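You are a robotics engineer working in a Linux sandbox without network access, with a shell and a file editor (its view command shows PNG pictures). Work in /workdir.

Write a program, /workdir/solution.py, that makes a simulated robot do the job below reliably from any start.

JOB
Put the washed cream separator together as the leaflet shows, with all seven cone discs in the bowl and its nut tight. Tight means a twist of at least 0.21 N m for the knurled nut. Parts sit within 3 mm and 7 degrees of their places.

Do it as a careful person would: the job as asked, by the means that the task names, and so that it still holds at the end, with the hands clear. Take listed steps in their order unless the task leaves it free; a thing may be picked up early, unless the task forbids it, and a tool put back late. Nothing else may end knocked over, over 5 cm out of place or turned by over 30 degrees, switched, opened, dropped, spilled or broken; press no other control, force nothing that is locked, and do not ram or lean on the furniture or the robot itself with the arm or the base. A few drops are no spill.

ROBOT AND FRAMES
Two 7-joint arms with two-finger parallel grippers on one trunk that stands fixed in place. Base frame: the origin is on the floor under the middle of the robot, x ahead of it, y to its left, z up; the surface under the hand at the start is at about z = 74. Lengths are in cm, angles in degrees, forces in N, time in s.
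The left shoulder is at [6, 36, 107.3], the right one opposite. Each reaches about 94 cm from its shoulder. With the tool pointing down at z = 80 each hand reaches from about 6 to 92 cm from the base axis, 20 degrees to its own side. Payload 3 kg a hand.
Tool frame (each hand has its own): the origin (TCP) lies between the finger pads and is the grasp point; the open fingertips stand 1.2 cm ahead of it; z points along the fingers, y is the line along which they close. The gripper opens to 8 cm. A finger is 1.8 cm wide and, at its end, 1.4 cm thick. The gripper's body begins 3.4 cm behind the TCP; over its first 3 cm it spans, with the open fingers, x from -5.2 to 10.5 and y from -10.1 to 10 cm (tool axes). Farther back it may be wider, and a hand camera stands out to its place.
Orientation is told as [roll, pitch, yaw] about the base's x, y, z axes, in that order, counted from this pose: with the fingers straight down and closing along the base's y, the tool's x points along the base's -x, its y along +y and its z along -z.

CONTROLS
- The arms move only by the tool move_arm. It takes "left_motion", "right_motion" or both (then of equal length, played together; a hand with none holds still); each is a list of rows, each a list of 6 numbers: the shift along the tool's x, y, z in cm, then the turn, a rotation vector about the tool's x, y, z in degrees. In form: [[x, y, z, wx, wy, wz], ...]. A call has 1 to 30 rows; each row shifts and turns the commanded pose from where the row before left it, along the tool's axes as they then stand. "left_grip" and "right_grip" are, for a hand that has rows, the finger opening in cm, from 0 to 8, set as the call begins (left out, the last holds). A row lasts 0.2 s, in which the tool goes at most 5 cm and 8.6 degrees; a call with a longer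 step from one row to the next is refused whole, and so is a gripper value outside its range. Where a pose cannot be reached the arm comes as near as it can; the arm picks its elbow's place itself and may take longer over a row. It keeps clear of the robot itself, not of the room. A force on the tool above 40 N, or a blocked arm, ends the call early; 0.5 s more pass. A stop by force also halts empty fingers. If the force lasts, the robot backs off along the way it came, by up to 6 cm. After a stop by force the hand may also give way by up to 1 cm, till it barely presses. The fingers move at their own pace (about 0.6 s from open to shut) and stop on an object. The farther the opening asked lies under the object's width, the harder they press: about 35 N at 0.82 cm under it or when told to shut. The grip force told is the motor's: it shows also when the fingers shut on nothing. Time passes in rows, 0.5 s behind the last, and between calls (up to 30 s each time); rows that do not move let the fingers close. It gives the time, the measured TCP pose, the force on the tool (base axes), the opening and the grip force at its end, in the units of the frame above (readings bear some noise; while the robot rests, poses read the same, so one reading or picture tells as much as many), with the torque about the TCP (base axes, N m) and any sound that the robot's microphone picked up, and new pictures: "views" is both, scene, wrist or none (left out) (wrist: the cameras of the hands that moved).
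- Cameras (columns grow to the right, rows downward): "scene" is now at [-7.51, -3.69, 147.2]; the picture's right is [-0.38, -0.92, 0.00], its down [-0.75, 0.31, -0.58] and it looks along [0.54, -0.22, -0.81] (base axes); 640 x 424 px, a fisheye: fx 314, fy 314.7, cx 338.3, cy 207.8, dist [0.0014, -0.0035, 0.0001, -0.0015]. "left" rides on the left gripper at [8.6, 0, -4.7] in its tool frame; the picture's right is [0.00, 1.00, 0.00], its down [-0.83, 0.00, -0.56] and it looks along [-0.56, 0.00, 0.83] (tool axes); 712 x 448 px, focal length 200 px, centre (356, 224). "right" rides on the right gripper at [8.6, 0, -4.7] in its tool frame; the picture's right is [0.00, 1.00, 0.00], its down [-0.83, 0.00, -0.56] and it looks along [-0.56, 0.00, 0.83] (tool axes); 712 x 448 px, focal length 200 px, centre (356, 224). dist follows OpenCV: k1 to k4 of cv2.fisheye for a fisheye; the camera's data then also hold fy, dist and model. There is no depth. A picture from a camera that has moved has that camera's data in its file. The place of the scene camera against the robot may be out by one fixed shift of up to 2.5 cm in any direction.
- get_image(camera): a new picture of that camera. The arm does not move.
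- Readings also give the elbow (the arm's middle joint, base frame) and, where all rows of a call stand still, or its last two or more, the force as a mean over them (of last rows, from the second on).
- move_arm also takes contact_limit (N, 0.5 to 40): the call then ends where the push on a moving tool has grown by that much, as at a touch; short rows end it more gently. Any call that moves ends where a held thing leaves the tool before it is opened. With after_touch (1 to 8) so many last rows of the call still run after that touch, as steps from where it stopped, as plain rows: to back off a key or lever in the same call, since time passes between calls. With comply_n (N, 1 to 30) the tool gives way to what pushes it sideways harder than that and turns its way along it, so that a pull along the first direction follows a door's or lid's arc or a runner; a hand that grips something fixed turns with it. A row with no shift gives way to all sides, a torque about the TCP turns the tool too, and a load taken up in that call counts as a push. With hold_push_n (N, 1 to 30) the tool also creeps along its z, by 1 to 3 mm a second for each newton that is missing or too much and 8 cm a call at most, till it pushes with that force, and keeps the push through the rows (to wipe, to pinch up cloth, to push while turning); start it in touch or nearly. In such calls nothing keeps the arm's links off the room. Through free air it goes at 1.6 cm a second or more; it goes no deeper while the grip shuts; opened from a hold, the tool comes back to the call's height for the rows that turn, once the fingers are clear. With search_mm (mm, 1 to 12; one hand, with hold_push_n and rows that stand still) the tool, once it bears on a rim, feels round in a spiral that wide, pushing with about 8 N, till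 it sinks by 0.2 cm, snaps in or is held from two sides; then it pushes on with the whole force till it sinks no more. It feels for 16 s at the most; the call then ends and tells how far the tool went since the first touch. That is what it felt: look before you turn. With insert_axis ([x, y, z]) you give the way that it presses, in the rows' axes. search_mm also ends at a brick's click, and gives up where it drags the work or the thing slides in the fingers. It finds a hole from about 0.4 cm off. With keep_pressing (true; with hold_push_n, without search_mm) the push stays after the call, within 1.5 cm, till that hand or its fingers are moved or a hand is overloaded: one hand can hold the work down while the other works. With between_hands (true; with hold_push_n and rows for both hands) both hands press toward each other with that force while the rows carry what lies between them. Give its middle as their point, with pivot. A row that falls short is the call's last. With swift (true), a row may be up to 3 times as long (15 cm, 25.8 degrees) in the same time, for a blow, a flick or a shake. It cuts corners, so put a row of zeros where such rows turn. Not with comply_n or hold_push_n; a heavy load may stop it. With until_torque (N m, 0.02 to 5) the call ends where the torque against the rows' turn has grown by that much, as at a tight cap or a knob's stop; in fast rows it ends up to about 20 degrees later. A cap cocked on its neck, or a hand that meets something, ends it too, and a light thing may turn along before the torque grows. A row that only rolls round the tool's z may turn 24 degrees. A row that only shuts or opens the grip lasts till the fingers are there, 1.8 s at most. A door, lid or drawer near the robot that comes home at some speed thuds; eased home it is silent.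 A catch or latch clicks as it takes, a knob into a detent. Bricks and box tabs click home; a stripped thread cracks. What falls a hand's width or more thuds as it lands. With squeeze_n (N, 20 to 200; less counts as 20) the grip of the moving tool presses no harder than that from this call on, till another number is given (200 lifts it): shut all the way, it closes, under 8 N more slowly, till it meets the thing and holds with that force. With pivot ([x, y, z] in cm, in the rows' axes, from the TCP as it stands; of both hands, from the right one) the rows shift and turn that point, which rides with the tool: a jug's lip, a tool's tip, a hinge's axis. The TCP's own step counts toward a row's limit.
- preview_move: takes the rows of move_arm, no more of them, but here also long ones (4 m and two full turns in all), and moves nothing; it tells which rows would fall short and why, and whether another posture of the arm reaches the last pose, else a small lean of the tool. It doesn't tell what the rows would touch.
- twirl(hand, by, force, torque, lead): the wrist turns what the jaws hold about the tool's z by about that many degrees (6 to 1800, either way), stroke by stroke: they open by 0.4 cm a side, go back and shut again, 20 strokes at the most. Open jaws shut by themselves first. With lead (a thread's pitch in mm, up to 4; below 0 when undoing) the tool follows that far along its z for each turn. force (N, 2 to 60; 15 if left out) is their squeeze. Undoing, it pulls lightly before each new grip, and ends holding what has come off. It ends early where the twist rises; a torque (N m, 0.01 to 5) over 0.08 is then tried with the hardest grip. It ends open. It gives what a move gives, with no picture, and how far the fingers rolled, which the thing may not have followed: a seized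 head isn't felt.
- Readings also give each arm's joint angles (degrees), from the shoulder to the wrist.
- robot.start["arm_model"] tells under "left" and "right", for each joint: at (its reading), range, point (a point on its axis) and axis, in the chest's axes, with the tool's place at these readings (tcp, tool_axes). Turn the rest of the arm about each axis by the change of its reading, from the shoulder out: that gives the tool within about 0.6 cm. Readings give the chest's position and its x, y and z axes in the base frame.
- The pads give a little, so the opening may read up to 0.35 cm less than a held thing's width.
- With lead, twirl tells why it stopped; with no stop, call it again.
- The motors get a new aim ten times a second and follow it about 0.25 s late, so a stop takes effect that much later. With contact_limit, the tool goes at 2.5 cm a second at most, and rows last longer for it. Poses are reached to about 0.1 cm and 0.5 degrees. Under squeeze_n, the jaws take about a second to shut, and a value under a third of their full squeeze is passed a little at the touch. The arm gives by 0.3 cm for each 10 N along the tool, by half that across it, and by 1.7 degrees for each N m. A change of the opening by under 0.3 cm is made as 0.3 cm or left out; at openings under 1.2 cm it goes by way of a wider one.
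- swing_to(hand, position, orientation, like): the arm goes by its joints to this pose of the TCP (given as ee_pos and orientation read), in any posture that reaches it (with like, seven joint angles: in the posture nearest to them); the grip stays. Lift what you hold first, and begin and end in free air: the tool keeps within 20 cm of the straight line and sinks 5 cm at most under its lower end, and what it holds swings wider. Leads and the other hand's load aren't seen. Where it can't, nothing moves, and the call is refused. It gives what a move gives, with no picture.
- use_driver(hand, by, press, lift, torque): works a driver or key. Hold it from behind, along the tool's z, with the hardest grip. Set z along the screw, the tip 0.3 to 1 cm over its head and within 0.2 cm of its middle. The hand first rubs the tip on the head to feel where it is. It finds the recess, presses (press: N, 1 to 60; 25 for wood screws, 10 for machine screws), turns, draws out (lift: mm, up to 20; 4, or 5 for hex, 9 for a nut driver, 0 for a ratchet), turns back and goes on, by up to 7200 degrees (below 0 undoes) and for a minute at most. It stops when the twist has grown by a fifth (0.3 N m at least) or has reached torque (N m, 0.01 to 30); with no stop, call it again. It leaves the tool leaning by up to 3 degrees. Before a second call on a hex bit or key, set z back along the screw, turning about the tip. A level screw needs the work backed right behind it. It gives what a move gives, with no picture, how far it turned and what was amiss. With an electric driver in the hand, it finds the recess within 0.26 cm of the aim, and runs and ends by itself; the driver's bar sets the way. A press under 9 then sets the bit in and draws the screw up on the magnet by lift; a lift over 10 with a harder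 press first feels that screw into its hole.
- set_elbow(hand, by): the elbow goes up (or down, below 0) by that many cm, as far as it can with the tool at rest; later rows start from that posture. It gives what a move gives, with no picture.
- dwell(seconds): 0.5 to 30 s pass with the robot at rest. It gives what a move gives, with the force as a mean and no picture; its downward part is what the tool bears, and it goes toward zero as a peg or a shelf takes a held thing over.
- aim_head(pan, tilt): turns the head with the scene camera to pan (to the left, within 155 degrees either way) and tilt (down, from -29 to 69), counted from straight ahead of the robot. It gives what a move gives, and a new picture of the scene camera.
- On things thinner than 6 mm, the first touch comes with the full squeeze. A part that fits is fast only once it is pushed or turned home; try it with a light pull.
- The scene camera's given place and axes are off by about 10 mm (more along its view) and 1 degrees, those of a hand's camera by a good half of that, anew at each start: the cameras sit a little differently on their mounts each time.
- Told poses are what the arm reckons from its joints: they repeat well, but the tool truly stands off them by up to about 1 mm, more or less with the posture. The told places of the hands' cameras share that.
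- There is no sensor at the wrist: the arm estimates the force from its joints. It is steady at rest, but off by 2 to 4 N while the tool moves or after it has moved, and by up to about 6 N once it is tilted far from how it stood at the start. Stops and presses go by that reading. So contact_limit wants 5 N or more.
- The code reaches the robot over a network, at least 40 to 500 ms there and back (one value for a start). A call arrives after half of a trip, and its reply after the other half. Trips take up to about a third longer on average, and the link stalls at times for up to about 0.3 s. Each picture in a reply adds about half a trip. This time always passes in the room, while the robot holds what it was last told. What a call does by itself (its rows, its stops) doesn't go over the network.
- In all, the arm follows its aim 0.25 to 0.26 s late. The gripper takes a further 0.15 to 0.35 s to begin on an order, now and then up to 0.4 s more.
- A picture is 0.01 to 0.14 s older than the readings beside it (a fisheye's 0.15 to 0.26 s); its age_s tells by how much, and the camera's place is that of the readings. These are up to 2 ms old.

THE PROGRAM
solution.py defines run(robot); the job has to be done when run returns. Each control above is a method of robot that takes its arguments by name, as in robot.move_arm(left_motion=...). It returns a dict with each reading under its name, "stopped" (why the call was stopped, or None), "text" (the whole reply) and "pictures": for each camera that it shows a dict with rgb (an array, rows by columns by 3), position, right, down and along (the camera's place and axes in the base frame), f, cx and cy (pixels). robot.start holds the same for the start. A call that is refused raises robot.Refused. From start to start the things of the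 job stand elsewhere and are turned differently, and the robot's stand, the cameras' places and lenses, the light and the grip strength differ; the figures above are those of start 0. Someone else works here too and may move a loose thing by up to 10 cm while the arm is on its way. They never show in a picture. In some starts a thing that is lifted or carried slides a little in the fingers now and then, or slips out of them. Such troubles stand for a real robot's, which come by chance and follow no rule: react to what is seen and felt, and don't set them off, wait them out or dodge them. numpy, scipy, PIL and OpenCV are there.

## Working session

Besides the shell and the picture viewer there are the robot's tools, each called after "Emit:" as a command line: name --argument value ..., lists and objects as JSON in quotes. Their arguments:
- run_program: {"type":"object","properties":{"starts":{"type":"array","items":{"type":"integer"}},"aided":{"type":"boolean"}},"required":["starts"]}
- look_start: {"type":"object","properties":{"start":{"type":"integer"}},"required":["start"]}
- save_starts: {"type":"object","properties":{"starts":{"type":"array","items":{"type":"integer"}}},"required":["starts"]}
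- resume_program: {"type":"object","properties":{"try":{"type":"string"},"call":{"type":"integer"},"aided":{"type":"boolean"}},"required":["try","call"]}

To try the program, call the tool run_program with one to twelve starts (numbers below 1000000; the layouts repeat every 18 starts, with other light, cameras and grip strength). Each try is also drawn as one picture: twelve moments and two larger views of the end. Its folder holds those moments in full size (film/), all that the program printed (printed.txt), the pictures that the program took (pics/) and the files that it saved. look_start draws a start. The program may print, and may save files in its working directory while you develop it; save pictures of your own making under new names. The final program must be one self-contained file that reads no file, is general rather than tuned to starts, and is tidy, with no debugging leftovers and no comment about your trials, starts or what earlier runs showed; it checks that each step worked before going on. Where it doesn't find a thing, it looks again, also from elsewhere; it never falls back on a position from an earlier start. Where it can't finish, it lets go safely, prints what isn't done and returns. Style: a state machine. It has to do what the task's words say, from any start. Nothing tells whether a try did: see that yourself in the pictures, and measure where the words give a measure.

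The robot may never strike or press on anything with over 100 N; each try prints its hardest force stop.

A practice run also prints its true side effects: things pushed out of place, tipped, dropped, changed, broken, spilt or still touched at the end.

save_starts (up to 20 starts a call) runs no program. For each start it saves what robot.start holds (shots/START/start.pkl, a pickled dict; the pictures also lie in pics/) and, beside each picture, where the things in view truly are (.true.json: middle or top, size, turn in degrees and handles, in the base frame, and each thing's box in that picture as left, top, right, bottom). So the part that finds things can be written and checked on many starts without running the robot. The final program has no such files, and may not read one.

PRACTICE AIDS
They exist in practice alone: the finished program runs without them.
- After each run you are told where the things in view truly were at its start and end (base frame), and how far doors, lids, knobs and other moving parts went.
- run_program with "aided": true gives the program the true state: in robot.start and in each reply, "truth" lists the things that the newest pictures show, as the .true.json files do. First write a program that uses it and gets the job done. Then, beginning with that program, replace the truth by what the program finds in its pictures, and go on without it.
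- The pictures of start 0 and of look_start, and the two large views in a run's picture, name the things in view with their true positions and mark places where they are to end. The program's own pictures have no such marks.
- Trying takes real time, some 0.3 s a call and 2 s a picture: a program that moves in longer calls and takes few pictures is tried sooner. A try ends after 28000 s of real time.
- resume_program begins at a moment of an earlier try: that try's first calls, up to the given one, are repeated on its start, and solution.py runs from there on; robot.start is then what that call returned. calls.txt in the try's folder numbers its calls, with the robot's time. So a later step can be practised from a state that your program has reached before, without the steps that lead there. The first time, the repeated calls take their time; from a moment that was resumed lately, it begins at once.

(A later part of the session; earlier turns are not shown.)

```bash
cd /workdir && cat src/e_plan.py
```

```text
# ---------------------------------------------------------------------------- planning

UPPER_ARM, FOREARM, HAND_LENGTH, WRIST_OFFSET = 32.66, 39.28, 20.7, 8.8
ROLL_MIDDLE = {"left": -45.0, "right": 45.0}
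ROLL_RANGE = 164.0
PALM_DEPTH = 3.4
AWKWARD = 17.0
FALLEN = 60.0
PITCHES = [0] + [way * pitch for pitch in (8, 16, 23, 29, 34, 39, 45, 52, 58, 64, 70)
                 for way in (-1, 1)]
YAWS = np.arange(0, 360, 7.5)

# Balls (x, y, z, radius) that cover the hand, in the tool's frame.
FINGER_BALLS = np.vstack([lattice([-0.6, 0.6], [0.3, 1.05], [0.9], [0.33]),
                          lattice([-0.45, 0.45], [0.45, 1.2], [0.2, -0.5], [0.5]),
                          [[0, 1.6, -1.6, 0.95], [0, 2.2, -2.6, 1.0]]])
BODY_BALLS = np.vstack([lattice([-0.9, 0.9], span(8.8, 1.76), [-4.7], [1.4]),
                        lattice([0], span(7, 3.5), [-7.5], [3.3]),
                        [[-3.8, 0, -5, 1.7], [5, 0, -7.5, 2], [8.8, 0, -6, 2.8],
                         [0, 0, -13, 5], [0, 0, -20, 5.5]]])

# How a part is held: the point between the pads (radius, height), how far ahead of the TCP
# it lies, the lowest height of the fingertips, and the openings before, during and after.
Grip = namedtuple("Grip", "style radius height depth floor before width after")
GRIPS = {
    "base": [Grip("across", 0, 7.4, 0, 0, 5, 1.56, 3.5)],
    "ring": [Grip("inside", 0, 0.25, 0.95, -1, 1.3, 2.07, 1.75),
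             Grip("wall", 2.75, 0.25, 0.95, -1, 1.8, 0.32, 1.5)],
    "disc": [Grip("across", 0, 0.2, 0.5, -1, 6.5, 5.34, 6.6)],
    "neck": [Grip("across", 0, 0.2, 0.5, -1, 6.5, 5.34, 6.6)],
    "hood": [Grip("across", 0, 5.55, 0.6, 4.95, 6, 3.37, 5.5)],
    "nut": [Grip("across", 0, 0.7, 0.7, 0.2, 4.2, 2.62, 4.2)],
    "milk": [Grip("channel", 8.0, 3.0, 0, 0, 3.6, 1.8, 3.2),
             Grip("wall", 4.85, 5.2, 0.3, 4.2, 1.9, 0.32, 1.5)],
    "cream": [Grip("channel", 7.2, 2.6, 0, 0, 3.6, 1.8, 3.2),
              Grip("wall", 4.83, 3.9, 0.4, 3.3, 1.4, 0.32, 1.3)],
    "chamber": [Grip("wall", 4.84, 2.8, 0.1, 1.6, 1.9, 0.32, 1.3)],
    "float": [Grip("across", 0, 1.0, 0.75, 0.5, 6.4, 4.87, 5.4),
              Grip("across", 0.5, 1.1, 0.85, 0.7, 6.4, 4.87, 5.4)],
    "vat": [Grip("wall", 6.75, 5.4, 0, 4.1, 2.4, 0.32, 1.8)],
    "stopper": [Grip("across", 0, 6.8, 0.2, 0, 4, 1.65, 3.2)],
}
Plan = namedtuple("Plan", "cost hand grip hold pick place goal tips", defaults=(None, None, False))
Stroke = namedtuple("Stroke", "hand start end")
Posture = namedtuple("Posture", "stretch gap bend twist roll balls")


def shoulder(hand):
    return np.array([6, 36 * SIDE[hand], 107.3])


def attitude(yaw, tilt=(0, 0, 0)):
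    """The tool's axes for a yaw and a lean (a level rotation vector)."""
    return turn(tilt) @ spin(yaw) @ FINGERS_DOWN


def posture(hand, p, R):
    """The arm for each of the tool's poses, with the elbow up.

    Gives the wrist's distance from the shoulder and the level part of it, the wrist's three
    angles, and balls that cover the wrist and the forearm.
    """
    back = -R[:, :, 2]
    flange = p + HAND_LENGTH * back
    wrist = flange + WRIST_OFFSET * unit(shoulder(hand) - flange)
    for _ in range(4):
        home = shoulder(hand) - wrist
        stretch = length(home)
        cosine = (FOREARM ** 2 + stretch ** 2 - UPPER_ARM ** 2) / (2 * FOREARM * stretch)
        rise = np.arcsin(home[:, 2] / stretch) + np.arccos(np.clip(cosine, -1, 1)) + 0.211
        forearm = heading(bearing(home)) * np.cos(rise)[:, None] + np.sin(rise)[:, None] * UP
        hinge = unit(np.cross(back, forearm))
        inward = np.cross(hinge, back)
        wrist = flange + WRIST_OFFSET * inward
    bend = np.degrees(np.arccos((back * forearm).sum(1))) * np.sign((inward * home)[:, :2].sum(1))
    twist = np.degrees(np.arccos(np.clip((hinge * unit(np.cross(UP, home))).sum(1), -1, 1)))
    roll = np.degrees(np.arctan2((R[:, :, 0] * hinge).sum(1), (R[:, :, 0] * inward).sum(1)))
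    roll = ROLL_MIDDLE[hand] + wrap(roll - ROLL_MIDDLE[hand])
    centres = np.stack([wrist, wrist + 7 * hinge, wrist - 7 * hinge, wrist + 9 * forearm,
                        wrist + 18 * forearm], 1)
    balls = np.insert(centres, 3, 5.8, axis=2)
    return Posture(stretch, length(home[:, :2]), bend, twist, roll, balls)


def carried(balls, p, R):
    """Balls of the tool's frame in the base frame, for each of the tool's poses."""
    centres = balls[:, :3] @ np.swapaxes(R, 1, 2) + p[:, None]
    return np.insert(centres, 3, balls[:, 3], axis=2)


def finger_balls(opening):
    one = FINGER_BALLS + [0, opening / 2, 0, 0]
    return np.vstack([one, one * [1, -1, 1, 1]])


def arm_costs(hand, p, R):
    """How awkward each of the tool's poses is for the arm; infinite where it is out of reach."""
    stretch, gap, bend, twist, roll, _ = posture(hand, p, R)
    spare = ROLL_RANGE - abs(roll - ROLL_MIDDLE[hand])
    costs = (4 * ramp(stretch, 64, 71) ** 2 + 8 * ramp(stretch, 70.8, 71.6)
             + 4 * ramp(gap, 20, 17) ** 2 + 4 * ramp(bend, 35, 12) ** 2 + 8 * ramp(bend, 12, 4)
             + 6 * ramp(twist, 45, 85) ** 2 + 4 * ramp(spare, 55, 12) ** 2 + (roll / 200) ** 2)
    barred = (stretch > 71.6) | (gap < 17.3) | (bend < 4) | (twist > 85) | (spare < 12)
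    return np.where(barred, np.inf, costs)


def pose_costs(hand, p, R, opening, columns, rise=0.0):
    """How awkward or tight each of the tool's poses is; infinite where it can't be taken."""
    costs = np.full(len(p), np.inf)
    ok = (R[:, 2, 2] < -0.3) & (over_table(carried(BODY_BALLS, p, R)) > 0.3)
    if ok.any():
        costs[ok] = (arm_costs(hand, p[ok], R[ok]) + arm_costs(hand, p[ok] + rise * UP, R[ok])
                     + 4 * ramp(-SIDE[hand] * p[ok, 1], 8, 30))
    ok = np.isfinite(costs)
    if ok.any():
        body = np.hstack([carried(BODY_BALLS, p[ok], R[ok]), posture(hand, p[ok], R[ok]).balls])
        room = np.minimum(clearance(body, columns).min(1), over_table(body))
        gap = clearance(carried(finger_balls(opening), p[ok], R[ok]), columns).min(1)
        costs[ok] += np.where((room < 0.3) | (gap < 0.05), np.inf,
                              8 * ramp(room, 2, 0.3) ** 2 + 8 * ramp(gap, 0.7, 0) ** 2)
    return costs


def over_table(balls):
    """Height of the lowest of each set of balls over the table."""
    return (balls[..., 2] - balls[..., 3]).min(-1) - TABLE


def touches(balls, p, R, things):
    """For each of the tool's poses, whether the balls that it carries touch any of the things."""
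    columns = [row for thing in things for row in columns_of(thing)]
    return clearance(carried(balls, p, R), columns).min(1) < 0


def hold_of(grip, pitch, flip):
    """The tool's pose in the frame of the part that it holds."""
    R = attitude(flip + (90 if grip.style == "wall" else 180)) @ turn([0, pitch, 0])
    p = np.array([grip.radius, 0, grip.height]) - grip.depth * R[:, 2]
    return Pose(p + max(0, grip.floor - lowest_tip(Pose(p, R), 0)) * UP, R)


def fits_hand(shape, grip, hold):
    """Whether a part in a hold keeps clear of the hand, but for the pads."""
    balls = np.vstack([BODY_BALLS, finger_balls(grip.after)])
    return (shape.distance(hold(balls[:, :3])) > balls[:, 3] - 0.1).all()


def lowest_tip(tool, opening):
    return tool(lattice([-0.9, 0.9], np.array([-1, 1]) * (opening / 2 + 1.35), [1.2]))[:, 2].min()


def round_about(pose, hold, yaws):
    """The tool's poses for a hold at several yaws round a part."""
    turned = pose.R @ spin(yaws)
    return pose.p + turned @ hold.p, turned @ hold.R


def release_pose(kind, goal, hold):
    """Where a part is let go: at its goal, or above it where the palm would meet the post."""
    if kind in THREADED and goal.p[2] > TABLE + 6:
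        return goal.shifted(max(0, POST_TOP + 0.3 - PALM_DEPTH - (goal @ hold).p[2]) * UP)
    return goal


def cheapest_first(plans):
    return sorted((plan for plan in plans if np.isfinite(plan.cost)), key=lambda plan: plan.cost)


class Planner:
    """The ways in which one thing of a scene can be moved."""

    def __init__(self, scene, thing, grips=None):
        self.scene, self.thing, self.kind = scene, thing, thing.kind
        self.grips = grips or GRIPS[thing.kind]
        if thing.pose.tilt > FALLEN:
            self.grips = [grip._replace(depth=max(grip.depth, 0.65), before=grip.width + 1.15)
                          for grip in self.grips]
        elif scene.on_stack(thing.pose):
            self.grips = [grip._replace(before=min(grip.before, grip.after)) for grip in self.grips]
        self.around = scene.columns([other for other in scene.loose if other is not thing])
        self.everything = scene.columns(scene.others(thing))
        self.stack = [other for other in scene.stack if other is not thing]

    def costs(self, hand, pose, hold, yaws, opening):
        """How awkward a hold is at each of the yaws round the thing at a pose."""
        p, R = round_about(pose, hold, yaws)
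        fingers = finger_balls(opening)
        if self.scene.on_stack(pose):
            barred = touches(np.vstack([BODY_BALLS, fingers]), p, R, self.stack)
            return np.where(barred, np.inf, pose_costs(hand, p, R, opening, self.around, 10))
        blocked = self.scene.ground(p) - TABLE - over_table(carried(fingers, p, R))
        p = p + np.outer(np.maximum(blocked + 0.15, 0), UP)
        costs = pose_costs(hand, p, R, opening, self.everything, 10)
        return np.where(blocked > 0.85, np.inf, costs)

    def transfers(self, goal, pitches=PITCHES):
        """Ways to take the thing and set it down at a goal."""
        kind, start, plans = self.kind, self.thing.pose, []
        second_best = 1.5 * AWKWARD if kind in SPOUT_YAW and self.scene.on_stack(goal) else 3
        for pitch, hand, (rank, grip) in itertools.product(pitches, HANDS, enumerate(self.grips)):
            yaws = np.zeros(1) if grip.style == "channel" else YAWS
            if kind in SPOUT_YAW and grip.style == "wall":
                yaws = yaws[abs(wrap(yaws)) > 35]
            slant = abs(wrap(pitch, 180))
            price = (slant / 11) ** 2 + slant / 8 + rank * second_best
            if len(plans) > 3 and price > cheapest_first(plans)[3].cost:
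                continue
            for flip in (0, 180) if grip.style == "wall" else (0,):
                hold = hold_of(grip, pitch, flip)
                picking = self.costs(hand, start, hold, yaws, grip.before)
                if np.isinf(picking).all() or not fits_hand(self.thing.shape, grip, hold):
                    continue
                end = release_pose(kind, goal, hold)
                placing = self.costs(hand, end, hold, yaws, grip.after)
                if kind == "base" and self.scene.on_stack(goal):
                    placing = (placing + np.roll(placing, 6) + np.roll(placing, -6)) / 3
                costs = price + picking[:, None] + placing
                if kind in SPOUT_YAW:
                    costs[~np.eye(len(yaws), dtype=bool)] = np.inf
                i, j = np.unravel_index(costs.argmin(), costs.shape)
                if np.isfinite(costs[i, j]):
                    first, last = Pose(R=spin(yaws[i])) @ hold, Pose(R=spin(yaws[j])) @ hold
                    plans.append(Plan(costs[i, j], hand, grip, first, start @ first, end @ last,
                                      goal))
        return cheapest_first(plans)

    def cost_at_step(self, step, pose):
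        """How awkward it will be to bring the thing from a pose to its seat at a later step."""
        future = Planner(self.scene.at_step(step, self.thing), Thing(self.kind, pose))
        return min((plan.cost for plan in future.transfers(self.scene.seat(step))), default=np.inf)

    def stands(self):
        """Where the thing can be put by: the stopper in its holder, the others on the table."""
        return [self.scene.holder] if self.kind == "stopper" else self.free_poses(margin=1.5)

    def free_poses(self, margin):
        """Poses in which the thing would be clear of everything, the handiest first."""
        scene, radius = self.scene, self.thing.shape.radius
        spots = scene.drive.pose(lattice(np.arange(-18, 19, 2), span(50, 2), [0]))
        spots = spots[scene.on_table(spots, radius + 2.5 + margin)]
        room = clearance(np.insert(spots, 3, radius, axis=1), self.everything)
        reach = np.min([length(spots - shoulder(hand)) for hand in HANDS], 0)
        merit = (np.minimum(room, 7) - 0.12 * length(spots - self.thing.pose.p)
                 - 6 * ramp(reach, 70, 85))
        merit[room < margin] = -np.inf
        while np.isfinite(merit.max()):
            spot = spots[merit.argmax()]
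            merit[length(spots - spot) < 7] = -np.inf
            for yaw in range(0, 360, 45) if self.kind in SPOUT_YAW else (0,):
                pose = Pose(spot, spin(yaw))
                footprint = balls_of(Thing(self.kind, pose)) * [1, 1, 0, 1] + [0, 0, TABLE, 0]
                if clearance(footprint, self.everything).min() > 1:
                    yield pose

    def detours(self, step):
        """Ways to move the thing to a free spot from which it is easy to take at its step."""
        plans = []
        for pose in self.stands() if self.transfers(self.thing.pose) else ():
            ways = self.transfers(pose)[:3]
            later = self.cost_at_step(step, pose) if ways else np.inf
            plans += [plan._replace(cost=plan.cost + later) for plan in ways if later < AWKWARD]
            if len(plans) >= 12:
                break
        return cheapest_first(plans)

    def slanted_holds(self):
        """The holds on the thing, at all pitches, in which it fits the hand."""
        holds = [hold_of(self.grips[0], pitch, 0) for pitch in range(-180, 180, 4)]
        return [hold for hold in holds if fits_hand(self.thing.shape, self.grips[0], hold)]

    def slanted_picks(self):
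        """Ways to take a fallen thing as it lies, without a goal yet."""
        grip, start, picks = self.grips[0], self.thing.pose, []
        for hand, hold in itertools.product(HANDS, self.slanted_holds()):
            costs = self.costs(hand, start, hold, YAWS, grip.before)
            costs += 30 * round_about(start, hold, YAWS)[1][:, 2, 1] ** 2
            first = Pose(R=spin(YAWS[costs.argmin()])) @ hold
            picks.append(Plan(costs.min(), hand, grip, first, start @ first))
        return cheapest_first(picks)

    def leanings(self, picks, spot, tilt, later=0.0):
        """The picks, completed so that the thing leans at a spot and the pads are level.

        Later costs, if any, are given for each of the yaws towards which it may lean.
        """
        rest, plans = self.thing.shape.resting(turn([0, tilt, 0])), []
        for pick, side in itertools.product(picks, (-90, 90)):
            leaning = rest @ Pose(R=spin(side - bearing(pick.hold.R[:, 1])))
            costs = later + self.costs(pick.hand, spot, leaning @ pick.hold, YAWS, pick.grip.after)
            goal = spot @ Pose(R=spin(YAWS[costs.argmin()])) @ leaning
            plans.append(pick._replace(cost=pick.cost + costs.min(), place=goal @ pick.hold,
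                                       goal=goal))
        return cheapest_first(plans)[:2]

    def turnovers(self):
        """Ways to set a fallen thing on its edge, from where it tips back onto its foot."""
        if self.kind == "stopper":
            return
        picks = sorted(self.slanted_picks(), key=lambda pick: pick.cost - pick.hold.tilt)[:8]
        spots = list(itertools.islice(self.free_poses(margin=4), 6))
        for tilt in range(16, int(min(101, self.thing.pose.tilt - 45)), 7):
            plans = [plan for spot in spots for plan in self.leanings(picks, spot, tilt)]
            yield from (plan._replace(tips=tilt > 42) for plan in cheapest_first(plans)[:4])

    def relays(self):
        """Ways to move a fallen thing, as it lies, to where it can be taken more from its top."""
        tilt = min(FALLEN_TILTS.get(self.kind, (90, 180)),
                   key=lambda tilt: abs(tilt - self.thing.pose.tilt))
        rest, picks = self.thing.shape.resting(turn([0, tilt, 0])), self.slanted_picks()[:12]
        plans, opening = [], self.grips[0].before
        for spot in itertools.islice(self.free_poses(margin=4), 6):
            later = np.min([self.costs(hand, spot, rest @ hold, YAWS, opening) + 180 - hold.tilt
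                            for hand in HANDS for hold in self.slanted_holds()], 0)
            plans += self.leanings(picks, spot, tilt, later)
        return cheapest_first(plans)

    def set_downs(self, plan, hold):
        """Ways to put the thing, which is in the hand, down on a free spot."""
        yaws = np.zeros(1) if self.kind in SPOUT_YAW else YAWS
        for pose in self.stands():
            costs = self.costs(plan.hand, pose, hold, yaws, plan.grip.after)
            if costs.min() < AWKWARD / 2:
                place = pose @ Pose(R=spin(yaws[costs.argmin()])) @ hold
                yield plan._replace(place=place, goal=pose)

    def presses(self, seat):
        """Strokes by which the shut fingertips press the thing down, where it stands highest."""
        pose, shape = self.thing.pose, self.thing.shape
        if self.kind == "stopper":
            sides = [(pose(shape.height * UP), unit(shoulder(hand) - pose.p)) for hand in HANDS]
        else:
            yaws = bearing(pose.R[2]) + span(30 if pose.tilt > 4 else 150, 30)
            sides = [(pose(2.75 * heading(yaw) + 0.4 * UP), pose.R @ heading(yaw)) for yaw in yaws]
        depth = pose.p[2] - seat.p[2] + 1.3
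        return [Stroke(hand, tool.shifted(0.7 * UP), tool.shifted(-depth * UP))
                for hand, tool in self.fingertips_at(sides, np.arange(0, 360, 15), 0)]

    def shoves(self, seat):
        """Strokes by which the shut fingertips shove a ring that hangs aside back to the axis."""
        aside = (self.thing.middle - seat.p) * [1, 1, 0]
        if self.kind != "ring" or length(aside) < 0.6:
            return []
        sides = [(seat.p + self.thing.shape.radius * outward + 0.15 * UP, outward)
                 for outward in heading(bearing(aside) + span(10, 10))]
        return [Stroke(hand, tool.shifted(aside + 0.7 * unit(aside)), tool)
                for hand, tool in self.fingertips_at(sides, np.array([0, 180]), 0.9)]

    def fingertips_at(self, sides, yaws, setback):
        """Hands and poses that put the shut fingertips at a point, or a little outward of it."""
        (yaws, leans), ways = lattice(yaws, [0, 12, 24, 36]).T, []
        for hand, (point, outward) in itertools.product(HANDS, sides):
            tilts = np.outer(leans, unit(np.cross(UP, outward)))
            R = attitude(bearing(outward) + yaws, tilts)
            p = point - 1.2 * R[:, :, 2] + setback * turn(tilts) @ outward
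            costs = pose_costs(hand, p, R, 0, self.around, 10) + (leans / 8) ** 2
            costs[touches(BODY_BALLS, p - UP, R, self.stack)
                  | touches(finger_balls(0), p + UP, R, self.stack)] = np.inf
            ways.append((costs.min(), hand, Pose(p[costs.argmin()], R[costs.argmin()])))
        return [way[1:] for way in sorted(ways, key=lambda way: way[0]) if np.isfinite(way[0])]


def balls_of(thing):
    """Small balls round the foot and the top of a thing."""
    shape = thing.shape
    points = [shape.circle(r, z, 1.5)[:, :3] for r in (shape.radius / 2, shape.radius)
              for z in (0, shape.height)]
    if thing.kind in SPOUT_YAW:
        points.append(lattice([6, 7.5, 9, 10.4], [-0.9, 0.9], [1.3]))
    return np.insert(thing.pose(np.vstack(points)), 3, 0.1, axis=1)


def viewpoints(scene, hand, target, distances, yaws):
    """Poses, well clear of everything, from which a hand looks at a target; the easiest first."""
    outward = unit(np.cross(target - shoulder(hand), UP))
    yaws, leans, distances = lattice(yaws, [-30, -20, -10, 0, 10, 20, 30, 42], distances).T
    R = attitude(yaws, np.outer(leans, outward))
    p = target - (R @ LENS(np.outer(distances, UP))[..., None])[..., 0]
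    columns = [(*row[:6], row[6] + 2.5, -np.inf, row[8]) for row in scene.columns(scene.things)]
    costs = (pose_costs(hand, p - 2 * UP, R, 8, columns, rise=4)
             + (leans / 10) ** 2 + abs(yaws - yaws.mean()) / 60 + distances / 4)
    return [Pose(p[i], R[i]) for i in np.argsort(costs)[:4] if np.isfinite(costs[i])]
```

```bash
cd /workdir && cat src/a_geometry.py src/b_shapes.py
```

```text
"""Put the cream separator together with two arms and their hand cameras.

The parts are bodies of revolution.  They are found by matching their outlines with the
edges and colours in the hand cameras' pictures, and the same fit calibrates the cameras.
A state machine takes each part through looking, gripping, measuring it in the fingers,
seating it by touch and checking it by sight.  Lengths are in cm, angles in degrees.
"""
import contextlib
import copy
import itertools
from collections import namedtuple

import cv2
import numpy as np
from scipy.spatial import cKDTree
from scipy.spatial.transform import Rotation

cv2.setNumThreads(1)

# ---------------------------------------------------------------------------- geometry

TABLE = 74.0
UP = np.array([0.0, 0.0, 1.0])
FINGERS_DOWN = np.diag([-1.0, 1.0, -1.0])
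HANDS = ("left", "right")
SIDE = {"left": 1.0, "right": -1.0}
OTHER = {"left": "right", "right": "left"}


def turn(vector):
    """Rotation matrix of a rotation vector."""
    return Rotation.from_rotvec(np.array(vector, float), degrees=True).as_matrix()


def turn_vector(matrix):
    """Rotation vector of a rotation matrix."""
    return Rotation.from_matrix(matrix).as_rotvec(degrees=True)


def spin(yaw):
    """Rotation matrix (or matrices) about z."""
    return turn(np.multiply.outer(yaw, UP))


def heading(yaw):
    """Level unit vector (or vectors) of a yaw angle."""
    angle = np.radians(yaw)
    return np.stack([np.cos(angle), np.sin(angle), 0 * angle], -1)


def bearing(vector):
    """Yaw angle of a vector (or vectors)."""
    return np.degrees(np.arctan2(vector[..., 1], vector[..., 0]))


def wrap(angle, period=360.0):
    return (angle + period / 2) % period - period / 2


def length(vector):
    return np.linalg.norm(vector, axis=-1)


def unit(vector):
    return vector / np.maximum(length(vector), 1e-9)[..., None]


def lean(axis):
    """Rotation vector of the shortest turn from straight up to a unit axis."""
    across = np.cross(UP, axis) + [1e-8, 0, 0]
    return unit(across) * np.degrees(np.arctan2(length(across), axis[..., 2]))[..., None]


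def tilted(tilts):
    """Rotation matrices that lean by each of the tilts, to all sides."""
    return [turn(tilt * heading(yaw)) for tilt in tilts
            for yaw in np.linspace(0, 360, 1 + int(22 * np.sin(np.radians(tilt))), endpoint=False)]


def lattice(*axes):
    """All combinations of the values along each axis, one to a row."""
    return np.stack(np.meshgrid(*axes, indexing="ij"), -1).reshape(-1, len(axes)).astype(float)


def span(half, step):
    """Evenly spaced values on both sides of zero."""
    count = int(round(half / step))
    return np.arange(-count, count + 1) * step


class Pose:
    """A rigid motion; a @ b chains two of them, and pose(points) moves points."""

    def __init__(self, p=(0, 0, 0), R=np.eye(3)):
        self.p = np.array(p, float)
        self.R = np.array(R, float)

    def __matmul__(self, other):
        return Pose(self(other.p), self.R @ other.R)

    def __call__(self, points):
        return np.asarray(points) @ self.R.T + self.p

    def local(self, points):
        return (np.asarray(points) - self.p) @ self.R

    def inverse(self):
        return Pose(-self.p @ self.R, self.R.T)

    def shifted(self, shift):
        return Pose(self.p + shift, self.R)

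    def at_height(self, z):
        return Pose([self.p[0], self.p[1], z], self.R)

    def is_near(self, other, distance, angle):
        return (length(self.p - other.p) < distance
                and length(turn_vector(self.R.T @ other.R)) < angle)

    @property
    def tilt(self):
        return float(length(lean(self.R[:, 2])))

    @property
    def yaw(self):
        return float(bearing(turn(-lean(self.R[:, 2])) @ self.R[:, 0]))


# ---------------------------------------------------------------------------- the parts

RIM = True
ALL_ROUND = (0, 0, 0)


class Shape:
    """A body of revolution, given by its closed (r, z) outline, with extra straight edges.

    Corners marked RIM show as circles in a picture.  A straight edge is given by its ends
    and the side from which it can be seen.  The origin is the middle of the foot.
    """

    GAP = 0.3

    def __init__(self, colour, outline, lines=()):
        self.colour = colour
        self.outline = np.array([corner[:2] for corner in outline], float)
        self.radius, self.height = self.outline.max(0)
        self.sides = list(zip(self.outline, np.roll(self.outline, -1, 0)))
        edges = [self.circle(*corner[:2], self.GAP) for corner in outline if len(corner) > 2]
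        facing = [ALL_ROUND] * len(edges) + [line[2] for line in lines]
        edges += [self.line(*np.array(line[:2], float), self.GAP) for line in lines]
        self.edges = np.vstack(edges)
        self.facing = np.repeat(facing, [len(edge) for edge in edges], 0)
        self.skin = np.vstack([self.band(a, b) for a, b in self.sides
                               if a[0] + b[0] > 0 and length(b - a) > 0.45])

    def band(self, a, b):
        """Points round the middle of one side of the outline, with their normals."""
        points, tangents = np.hsplit(self.circle(*(a + b) / 2, self.radius / 4), 2)
        dr, dz = unit(b - a)
        return np.hstack([points, dz * np.cross(tangents, UP) - dr * UP])

    @staticmethod
    def circle(r, z, gap):
        yaws = np.linspace(0, 360, int(np.clip(2 * np.pi * r / gap, 16, 90)), endpoint=False)
        return np.hstack([r * heading(yaws) + z * UP, heading(yaws + 90)])

    @staticmethod
    def line(a, b, gap):
        count = max(1, int(length(b - a) / gap))
        share = (np.arange(count)[:, None] + 0.5) / count
        return np.hstack([a + share * (b - a), np.tile(unit(b - a), (count, 1))])

    def lowest(self, pose):
        """The body's lowest point."""
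        way = -unit(pose.R[2] * [1, 1, 0])
        corners = pose(self.outline @ np.array([way, UP]))
        return corners[corners[:, 2].argmin()]

    def resting(self, R, height=0.0):
        """The body's pose in an attitude on a level surface, its middle over the origin."""
        pose = Pose(-R[:, 2] * self.height / 2, R)
        return pose.shifted((height - self.lowest(pose)[2]) * UP)

    def distance(self, points):
        """Distance from each of the points (in the body's own frame) to its surface."""
        sides = np.roll(self.outline, -1, 0) - self.outline
        gaps = np.c_[length(points[:, :2]), points[:, 2]][:, None] - self.outline
        shares = np.clip((gaps * sides).sum(2) / (sides * sides).sum(1), 0, 1)
        return length(gaps - shares[..., None] * sides).min(1)

    def hides(self, points, eye):
        """Which of the points this body hides from the eye (all in its own frame)."""
        ray = unit(eye - points)
        start = self.outline
        dr, dz = (np.roll(start, -1, 0) - start).T
        dz = np.where(abs(dz) < 1e-3, 1e-3, dz)
        r0 = start[:, 0] + dr / dz * (points[:, 2:] - start[:, 1])
        growth = dr / dz * ray[:, 2:]
        a = (ray[:, :2] ** 2).sum(1, keepdims=True) - growth ** 2
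        a = np.where(abs(a) < 1e-12, 1e-12, a)
        b = (points[:, :2] * ray[:, :2]).sum(1, keepdims=True) - r0 * growth
        c = (points[:, :2] ** 2).sum(1, keepdims=True) - r0 ** 2
        square = b * b - a * c
        root = np.sqrt(np.maximum(square, 0))
        hidden = np.zeros(len(points), bool)
        for distance in ((-b - root) / a, (-b + root) / a):
            share = (points[:, 2:] + distance * ray[:, 2:] - start[:, 1]) / dz
            hidden |= ((square > 0) & (distance > 0.12) & (share >= 0) & (share <= 1)).any(1)
        return hidden

    def visible_skin(self, eye):
        """Points of the surface that face the eye squarely enough to show their colour."""
        points, normals = np.hsplit(self.skin, 2)
        points = points[(unit(eye - points) * normals).sum(1) > 0.4]
        return points[~self.hides(points, eye)]

    def visible_edges(self, eye):
        """Points and tangents of the rims, edges and silhouettes that the eye sees."""
        edges = [self.edges[((eye - self.edges[:, :3]) * self.facing).sum(1) >= 0]]
        distance, yaw = max(length(eye[:2]), 1e-6), bearing(eye)
        for (r0, z0), (r1, z1) in self.sides:
            if z1 - z0 < 0.35 or r0 + r1 == 0:
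                continue
            cosine = (r0 + (r1 - r0) / (z1 - z0) * (eye[2] - z0)) / distance
            if abs(cosine) < 0.9:
                for way in heading(yaw + np.degrees(np.arccos(cosine)) * np.array([-1, 1])):
                    edges.append(self.line((r0 + 0.003) * way + z0 * UP,
                                           (r1 + 0.003) * way + z1 * UP,
                                           self.GAP * length(eye) / distance))
        edges = np.vstack(edges)
        edges = edges[~self.hides(edges[:, :3], eye)]
        return edges[:, :3], edges[:, 3:]


def wire_shape(colour, lines, skin):
    """A shape that has only straight edges, and some points of its surface with their normals."""
    shape = Shape(colour, [(0, 0), (0.5, 0), (0, 0.1)], lines)
    shape.skin = skin
    return shape


def leaflet():
    """The leaflet, which leans back from the middle of its lower edge."""
    left, right, rise = np.array([[0, 21.05, 0.47], [0, -21.05, 0.47], [15, 0, 26]])
    ends = [(left, right), (left, left + rise), (right, right + rise), (left + rise, right + rise)]
    return wire_shape("pale", [(a, b, ALL_ROUND) for a, b in ends],
                      lattice([1], span(19, 1), [2.2], [-0.87], [0], [0.5]))


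def plate(x, y, top):
    """Edges of a rectangular plate."""
    corners = np.array([(x, y, 0), (-x, y, 0), (-x, -y, 0), (x, -y, 0)])
    sides = list(zip(corners, np.roll(corners, 1, 0)))
    return ([(a + top * UP, b + top * UP, ALL_ROUND) for a, b in sides]
            + [(a, b, unit(a + b) - 0.3 * UP) for a, b in sides])


def channel(top):
    """Edges of a spout's channel, which slopes away along x."""
    end, low = top - 0.52, top - 1.83
    lines = [((5, y, top), (10.37, y, end), ALL_ROUND) for y in (-0.9, -0.63, 0.63, 0.9)]
    for y in (-0.9, 0.9):
        lines += [((5, y, top - 1.3), (10.37, y, low), (0, y, -0.15)),
                  ((10.37, y, end), (10.37, y, low), (0, y, -0.15))]
    return lines + [((10.37, -0.9, low), (10.37, 0.9, low), (1, 0, 0)),
                    ((10.37, -0.6, low + 0.3), (10.37, 0.6, low + 0.3), (1, 0, 0))]


SKIRT = [(5.1, 0.8), (5.1, 0), (5.39, 0, RIM), (5.39, 0.98, RIM), (5, 0.98)]
SHAPES = {
    "leaflet": leaflet(),
    "drive": Shape("pale", [(0, 0.6), (5.71, 0.6), (4.79, 4.38), (4.88, 4.9), (5, 4.9),
                            (5, 6.5, RIM), (4.49, 6.6, RIM), (4.49, 5.65, RIM), (0.92, 5.7),
                            (0.91, 6, RIM), (0, 6)], plate(6.2, 6.6, 0.6)),
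    "base": Shape("pale", [(0, 0), (1.2, 0), (1.2, 0.7), (3.25, 0.71, RIM), (3.28, 1.38, RIM),
                           (2.43, 1.38), (2.43, 1.68, RIM), (1.18, 3.34, RIM), (0.8, 3.34),
                           (0.8, 8.9), (0.6, 9.2, RIM), (0, 9.2)]),
    "ring": Shape("orange", [(3, 0, RIM), (3, 0.5, RIM), (2.5, 0.5, RIM), (2.5, 0, RIM)]),
    "disc": Shape("pale", [(2.5, 0), (2.7, 0.22, RIM), (1.23, 1.72, RIM), (0.86, 1.7, RIM)]),
    "neck": Shape("yellow", [(2.5, 0), (2.7, 0.2, RIM), (1.24, 1.71, RIM), (1.24, 2.61, RIM),
                             (0.86, 2.6, RIM), (0.86, 1.7)]),
    "hood": Shape("pale", [(3.19, 0, RIM), (3.19, 3.41, RIM), (1.69, 4.91, RIM),
                           (1.69, 6.11, RIM), (0.87, 6.11, RIM), (0.87, 5.6), (2.9, 3.3),
                           (2.9, 0, RIM)]),
    "nut": Shape("yellow", [(1.36, 0, RIM), (1.36, 1.2, RIM), (0.83, 1.2, RIM), (0.83, 0)]),
    "milk": Shape("blue", SKIRT + [(5, 5.6, RIM), (4.69, 5.69, RIM), (4.69, 1), (3.8, 1),
                                   (3.75, 3.24), (3.66, 3.24, RIM), (3.66, 0.8)], channel(3.75)),
    "cream": Shape("yellow", SKIRT + [(4.97, 4.39, RIM), (4.69, 4.41, RIM), (4.69, 1), (3.7, 1),
                                      (2.6, 3.16), (2.42, 3.16, RIM), (3.6, 0.8)], channel(3.1)),
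    "chamber": Shape("pale", SKIRT + [(4.98, 3.33, RIM), (4.69, 3.43, RIM), (4.69, 1.01, RIM),
                                      (0.57, 1.05, RIM), (0.57, 0.7)]),
    "float": Shape("red", [(0, 0), (2.3, 0), (2.5, 0.2, RIM), (2.5, 1.4, RIM), (2.3, 1.6, RIM),
                           (0, 1.6)]),
    "vat": Shape("pale", [(5.1, 0.8), (5.1, 0), (5.42, 0, RIM), (5.22, 0.91, RIM),
                          (6.92, 3.55, RIM), (6.9, 6.19, RIM), (6.61, 6.21, RIM), (6.6, 3.7),
                          (4.89, 1.06, RIM), (1, 1.1), (1, 2.36, RIM), (0.6, 2.37, RIM),
                          (0.6, 0.7)]),
    "stopper": Shape("black", [(0, 0), (0.5, 0.1, RIM), (0.58, 1.55), (0.8, 1.6, RIM),
                               (0.8, 1.85, RIM), (0.4, 2.35), (0.4, 5.75), (0.85, 5.8, RIM),
                               (0.85, 7.45, RIM), (0, 7.6)]),
}
CHANNELS = {kind: wire_shape(SHAPES[kind].colour, channel(top),
                             lattice(np.arange(6.5, 10, 0.5), [0], [top - 0.8], [0], [0], [1]))
            for kind, top in (("milk", 3.75), ("cream", 3.1))}

# The leaflet's steps, each with the height over the table at which the part's foot is set.
STEPS = ([("base", 6.0), ("ring", 7.4)] + [("disc", 8.05 + 0.4 * i) for i in range(7)]
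         + [("neck", 10.85), ("hood", 7.9), ("nut", 14.85), ("milk", 5.9), ("cream", 10.9),
            ("chamber", 14.6), ("float", 15.7), ("vat", 17.3), ("stopper", 18.2)])
SPOUT_YAW = {"milk": 135.0, "cream": -135.0}
RACK_HEIGHT = {"ring": 1.9, "disc": 2.1, "neck": 2.1, "stopper": 1.1}
FALLEN_TILTS = {"base": (108,), "disc": (39, 180), "neck": (39, 135), "hood": (90, 180),
                "stopper": (90,)}
THREADED = ("ring", "disc", "neck")
CASINGS = ("milk", "cream", "chamber", "vat")
REVERSIBLE = ("ring", "nut", "float")
BOARD = 1.0
WALL_TOP = 300.0
POST_TOP = TABLE + 15.2
```

```bash
cd /workdir && cat src/c_vision.py
```

```text
# ---------------------------------------------------------------------------- pictures

LENS = Pose([8.57, 0, -4.76], turn([0, -34.2, 0]) @ spin(90))
FINGER_BLOCKS = [
    np.vstack([lattice([-0.85, 0.85], [0.1, 1.35], [1.15]),
               lattice([-0.85, 0.85], [0.1, 1.75], [-0.7])]),
    np.vstack([lattice([-0.85, 0.85], [0.9, 1.75], [-0.7]),
               lattice([-0.85, 0.85], [1.9, 3.1], [-2.5]), lattice([-1, 1], [1.3, 3], [-4.5])])]
PALM_BLOCK = lattice([-2, 2.4], [-11, 11], [-3.4, -7])
NO_SHIFT = np.zeros((1, 3))
PACKING = 100


def pack(image):
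    """An image of small numbers in half the memory."""
    return (image * PACKING).round().astype(np.int16)


def sample(image, pixels):
    """A packed image's values between its pixels; zero outside it."""
    flat = pixels.reshape(-1, 2)
    padded = np.zeros(((len(flat) // 512 + 1) * 512, 2), np.float32)
    padded[:len(flat)] = flat
    values = cv2.remap(image, padded.reshape(-1, 512, 2), None, cv2.INTER_LINEAR)
    values = values.reshape(len(padded), -1)[:len(flat)] / np.float32(PACKING)
    return values.reshape(pixels.shape[:-1] + image.shape[2:])


def ramp(value, zero, one):
    return np.clip((value - zero) / (one - zero), 0, 1)


def tint(rgb, colour):
    """How well each pixel fits a colour, from 0 to 1."""
    red, green, blue = cv2.split(rgb.astype(np.float32))
    warm, gold = np.log((red + 8) / (green + 8)), np.log((green + 8) / (blue + 8))
    bright = np.maximum(red, np.maximum(green, blue))
    if colour == "yellow":
        return ramp(gold - warm, 0.2, 0.45)
    if colour == "blue":
        return ramp(gold, 0.03, -0.1)
    if colour == "red":
        return ramp(warm - gold, 0.15, 0.35)
    if colour == "orange":
        return (ramp(warm, 0.53, 0.68) * ramp(abs(warm - gold - 0.12), 0.57, 0.42)
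                * ramp(bright, 70, 100))
    if colour == "black":
        return ramp(bright, 125, 90) * ramp(warm + gold, 0.9, 0.65) * ramp(gold, -0.1, 0)
    return ramp(warm + gold, 0.8, 0.55) * ramp(warm + gold, -0.3, -0.1) * ramp(bright, 55, 85)


class Offset:
    """A small unknown shift and turn, with the spread expected of each of its six numbers."""

    def __init__(self, spread):
        self.spread = np.array(spread, float)
        self.value = np.zeros(6)

    @property
    def pose(self):
        return Pose(self.value[:3], turn(self.value[3:]))


class Thing:
    """A shape at a guessed pose, which pictures correct by an offset within a frame."""

    def __init__(self, kind, pose, spread=(1, 1, 0.02, 0.1, 0.1, 5), frame=None):
        self.kind, self.shape = kind, SHAPES[kind]
        self.guess, self.frame = pose, frame or Pose(pose.p)
        self.offset = Offset(spread)
        self.pose = pose
        self.score = 0.0

    def update(self):
        self.pose = self.frame @ self.offset.pose @ self.frame.inverse() @ self.guess

    @property
    def middle(self):
        return self.pose(self.shape.height / 2 * UP)

    def hides(self, points, eye):
        ray, gap = unit(eye - points), self.middle - points
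        size = np.hypot(self.shape.radius, self.shape.height / 2)
        hidden = length(np.cross(gap, ray)) < size
        if hidden.any():
            hidden[hidden] = self.shape.hides(self.pose.local(points[hidden]), self.pose.local(eye))
        return hidden


class View:
    """One picture of a hand camera."""

    def __init__(self, picture, mount, opening):
        axes = np.array([picture["right"], picture["down"], picture["along"]], float).T
        left, _, right = np.linalg.svd(axes)
        self.told = Pose(picture["position"], left @ right)
        self.focal = float(picture["f"])
        self.centre = np.array([picture["cx"], picture["cy"]], np.float32) - 0.5
        self.mount, self.opening = mount, opening
        self.drift = Offset([0.03] * 3 + [0.05] * 3)
        rgb = cv2.GaussianBlur(np.asarray(picture["rgb"], np.float32), (0, 0), 0.7)
        gx, gy = cv2.Scharr(rgb, cv2.CV_32F, 1, 0) / 32, cv2.Scharr(rgb, cv2.CV_32F, 0, 1) / 32
        xx, yy, xy = ((a * b).sum(2) for a, b in ((gx, gx), (gy, gy), (gx, gy)))
        grain = np.dstack([xx - yy, 2 * xy]) / (xx + yy + 7 ** 2)[..., None]
        self.rgb, self.gx, self.gy = rgb.round().astype(np.uint8), pack(gx), pack(gy)
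        self.grain = pack(cv2.GaussianBlur(grain, (0, 0), 0.8))
        self.tints = {}
        self.update()
        self.mask_hand()

    def update(self):
        self.pose = self.told @ self.drift.pose @ self.mount.pose

    def pixel(self, local):
        return self.focal * local[..., :2] / np.maximum(local[..., 2:], 0.5) + self.centre

    def project(self, points):
        return self.pixel(self.pose.local(points))

    def mask_hand(self):
        """Mark the pixels: 2 where they are free, 1 where they show the camera's own hand."""
        lens = LENS @ self.mount.pose
        blocks = [(block + [0, self.opening / 2, 0]) * [1, side, 1]
                  for block in FINGER_BLOCKS for side in (-1, 1)] + [PALM_BLOCK]
        free = np.zeros(self.rgb.shape[:2], np.uint8)
        free[2:-2, 2:-2] = 2 * PACKING
        for block in blocks:
            corners = self.pixel(lens.local(block)).round().astype(np.int32)
            cv2.fillConvexPoly(free, cv2.convexHull(corners), PACKING)
        self.free = cv2.erode(free, np.ones((3, 3), np.uint8))

    def cover(self, things):
        """An image that marks the pixels which the things take up."""
        image = np.zeros(self.free.shape, np.uint8)
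        for thing in things:
            shape = thing.shape
            blocks = [np.vstack([shape.circle(r, z, 2) for r, z in side]) for side in shape.sides]
            for block in blocks + [shape.edges[length(shape.edges[:, :2]) > shape.radius + 0.1]]:
                local = self.pose.local(thing.pose(block[:, :3]))
                if len(block) and local[:, 2].min() > 2:
                    corners = self.pixel(local).round().astype(np.int32)
                    cv2.fillConvexPoly(image, cv2.convexHull(corners), PACKING)
        return cv2.dilate(image, np.ones((9, 9), np.uint8))

    def sees(self, points, others=()):
        seen = self.read(self.free, points, NO_SHIFT)[1][0]
        for other in others:
            seen &= ~other.hides(points, self.pose.p)
        return seen

    def edges(self, shape, pose):
        """A shape's visible edge points, with their normals in the picture."""
        points, tangents = shape.visible_edges(pose.local(self.pose.p))
        along = unit(self.project(pose(points + 0.01 * tangents)) - self.project(pose(points)))
        return pose(points), along[:, ::-1] * [-1, 1]

    def tint(self, colour, widened):
        if colour not in self.tints:
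            exact = pack(tint(self.rgb, colour)).astype(np.uint8)
            self.tints = {colour: (exact, cv2.dilate(exact, np.ones((5, 5), np.uint8)))}
        return self.tints[colour][widened]

    def read(self, image, points, shifts):
        """An image's values at the points under each shift, and where they are in view."""
        x, y, depth = (a + b[:, None] for a, b in zip(self.pose.local(points).T.astype(np.float32),
                                                      (shifts @ self.pose.R).T.astype(np.float32)))
        scale = self.focal / np.maximum(depth, 0.5)
        pixels = np.stack([x * scale + self.centre[0], y * scale + self.centre[1]], -1)
        _, by_y, by_depth = LENS.R[0].astype(np.float32)
        before_fingers = by_y * y + by_depth * depth > 0.9 - float(LENS(self.mount.value[:3])[0])
        seen = (sample(self.free, pixels) + before_fingers >= 2) & (depth > 2)
        return sample(image, pixels), seen

    def edge_gaps(self, points, normals, reach):
        """Distance in pixels from each point to an edge along its normal, and trust in it."""
        steps = span(reach + 0.5, 0.5)
        pixels = self.project(points)[:, None] + steps[:, None] * normals[:, None]
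        gx, gy = sample(self.gx, pixels), sample(self.gy, pixels)
        nx, ny = normals[:, 0, None, None], normals[:, 1, None, None]
        across, along = length(gx * nx + gy * ny), length(gx * ny - gy * nx)
        inner = across[:, 1:-1]
        peaks = ((inner >= across[:, :-2]) & (inner > across[:, 2:])
                 & (inner > 2 * along[:, 1:-1]) & (inner > 3))
        best = (peaks * inner / (inner + 25) * np.exp(-0.5 * (steps[1:-1] / reach) ** 2)).argmax(1)
        rows = np.arange(len(best))
        before, peak, after = (across[rows, best + i] for i in range(3))
        gaps = steps[best + 1] + (before - after) / np.minimum(before - 2 * peak + after, -1e-6) / 4
        found = peaks[rows, best]
        return np.where(found, gaps, 0), found * peak / (peak + 12)


def by_camera(views):
    mounts = {id(view.mount): view.mount for view in views}.values()
    return [[view for view in views if view.mount is mount] for mount in mounts]


def motion_rows(frame, points, slopes):
    """How pixel gaps change with a shift and a turn (in degrees) of points within a frame."""
    slopes = slopes @ frame.R
    return np.hstack([slopes, np.radians(np.cross(frame.local(points), slopes))])


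def adjust(views, things, reaches, scenery=(), offsets=None):
    """Fit the offsets (those of the things, unless given) to the edges in the views."""
    offsets = offsets or [thing.offset for thing in things]
    slots = {id(offset): np.arange(6 * i, 6 * i + 6) for i, offset in enumerate(offsets)}
    for reach in reaches:
        normal = np.diag(np.concatenate([offset.spread for offset in offsets]) ** -2)
        pull = -normal @ np.concatenate([offset.value for offset in offsets])
        for view, thing in itertools.product(views, things):
            if length(thing.pose.p - view.pose.p) > 55:
                continue
            points, normals = view.edges(thing.shape, thing.pose)
            others = [other for other in (*things, *scenery)
                      if other is not thing and length(other.pose.p - thing.pose.p) < 25]
            seen = view.sees(points, others)
            points, normals = points[seen], normals[seen]
            gaps, trust = view.edge_gaps(points, normals, reach)
            trust /= 1 + (gaps / max(0.5, reach / 3)) ** 2
            local = view.pose.local(points)
            depthwise = -(normals * local[:, :2]).sum(1) / local[:, 2]
            slopes = view.focal / local[:, 2:] * np.c_[normals, depthwise] @ view.pose.R.T
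            moved = thing.frame.shifted(thing.frame.R @ thing.offset.value[:3])
            camera_rows = -motion_rows(view.pose, points, slopes)
            terms = [(slots[id(offset)], rows) for offset, rows in (
                (thing.offset, motion_rows(moved, points, slopes)),
                (view.mount, camera_rows), (view.drift, camera_rows)) if id(offset) in slots]
            if terms:
                slot, rows = (np.hstack(column) for column in zip(*terms))
                normal[np.ix_(slot, slot)] += rows.T @ (rows * trust[:, None])
                pull[slot] += rows.T @ (trust * gaps)
        for offset, step in zip(offsets, np.linalg.solve(normal, pull).reshape(-1, 6)):
            offset.value += step
        for item in (*views, *things):
            item.update()


def thin_out(points, count):
    return np.linspace(0, len(points) - 1, min(count, len(points))).astype(int)


def mean_over_views(views, pose, shifts, scenery, detail, marks_in):
    """Weighted mean of the evidence at a shape's marks, for each of the shifts."""
    total, count = np.zeros((2, len(shifts)))
    for view in views:
        points, image, factors = marks_in(view)
        chosen = thin_out(points, detail)
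        weight = (20 / max(20, length(pose.p - view.pose.p))) ** 2 / max(1, len(chosen))
        for other in scenery:
            hidden = other.hides(points[chosen], view.pose.p)
            chosen = chosen[~hidden]
            count += 0.3 * weight * hidden.sum()
        values, seen = view.read(image, points[chosen], shifts)
        if factors is not None:
            values = values[..., 0] * factors[0][chosen] + values[..., 1] * factors[1][chosen]
        total += weight * (values * seen).sum(1)
        count += weight * seen.sum(1)
    return total / (count + 0.03)


def colour_match(views, shape, pose, shifts=NO_SHIFT, scenery=(), widened=False):
    def marks_in(view):
        skin = shape.visible_skin(pose.local(view.pose.p))
        return pose(skin), view.tint(shape.colour, widened), None

    return mean_over_views(views, pose, shifts, scenery, 30, marks_in)


def likeness(views, shape, pose, shifts=NO_SHIFT, scenery=(), detail=400):
    """How well the views show the shape at the pose, from 0 to 1, for each of the shifts."""
    def marks_in(view):
        points, normals = view.edges(shape, pose)
        nx, ny = normals.T.astype(np.float32)
        return points, view.grain, (nx * nx - ny * ny, 2 * nx * ny)

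    outline = mean_over_views(views, pose, shifts, scenery, detail, marks_in)
    colour = colour_match(views, shape, pose, shifts, scenery)
    return np.maximum(outline, 0) * ramp(colour, -0.2, 0.6)


def find_mount(views, thing):
    """Correct a camera's shift on its mount by a thing seen from all sides; gives its pose."""
    shifts = lattice(span(3, 0.15), span(3, 0.15), span(1.5, 0.75))
    rows, wanted, trust = [], [], []
    for view in views:
        axes = turn(lean(unit(view.pose.p - thing.middle))).T
        scores = likeness([view], thing.shape, thing.pose, shifts @ axes, detail=120)
        rows.append(np.c_[axes[:2, :2], -axes[:2] @ view.told.R])
        wanted.append(shifts[scores.argmax(), :2])
        trust += [scores.max() ** 2] * 2
    rows, wanted, weights = np.vstack(rows), np.hstack(wanted), np.array(trust)
    for _ in range(10):
        answer = np.linalg.lstsq(rows * weights[:, None], wanted * weights, rcond=None)[0]
        weights = trust / np.hypot(0.15, rows @ answer - wanted)
    views[0].mount.value[:3] += answer[2:]
    for view in views:
        view.update()
        view.mask_hand()
    return thing.pose.shifted([*answer[:2], 0]).at_height(TABLE)


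def search(views, kind, rests, area, count=4):
    """The best matches of a kind of thing within an area, in any of its resting poses."""
    shape, tile = SHAPES[kind], 12.0
    coarse = lattice(span(tile / 2, 1), span(tile / 2, 1), [0])
    fine = lattice(span(1 / 3, 1 / 3), span(1 / 3, 1 / 3), [0])
    hits = []
    for centre in lattice(*(np.arange(a + tile / 2, b + tile / 2, tile) for a, b in area), [0]):
        corners = centre + TABLE * UP + lattice([-5, 0, 5], [-5, 0, 5], [2])
        merit = [view.sees(corners).mean() / length(corners[4] - view.pose.p) for view in views]
        near = [views[i] for i in np.argsort(merit)[-4:] if merit[i] > 0]
        for rest in rests:
            pose = rest.shifted(centre)
            coloured = coarse[colour_match(near, shape, pose, coarse, widened=True) > 0.4]
            shifts = (coloured[:, None] + fine).reshape(-1, 3)
            if len(shifts):
                scores = likeness(near, shape, pose, shifts, detail=90)
                while scores.max() > 0.1:
                    best = shifts[scores.argmax()]
                    hits.append((scores.max(), pose.shifted(best), near))
                    scores[length(shifts - best) < 3] = 0
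    found = []
    for _, pose, near in sorted(hits, key=lambda hit: -hit[0]):
        thing = Thing(kind, pose)
        if len(found) < count and all(length(thing.middle - other.middle) > 2 for other in found):
            adjust(near, [thing], (2.5, 2, 1.5))
            thing.score = likeness(near, shape, thing.pose)[0]
            found.append(thing)
    return sorted(found, key=lambda thing: -thing.score)
```

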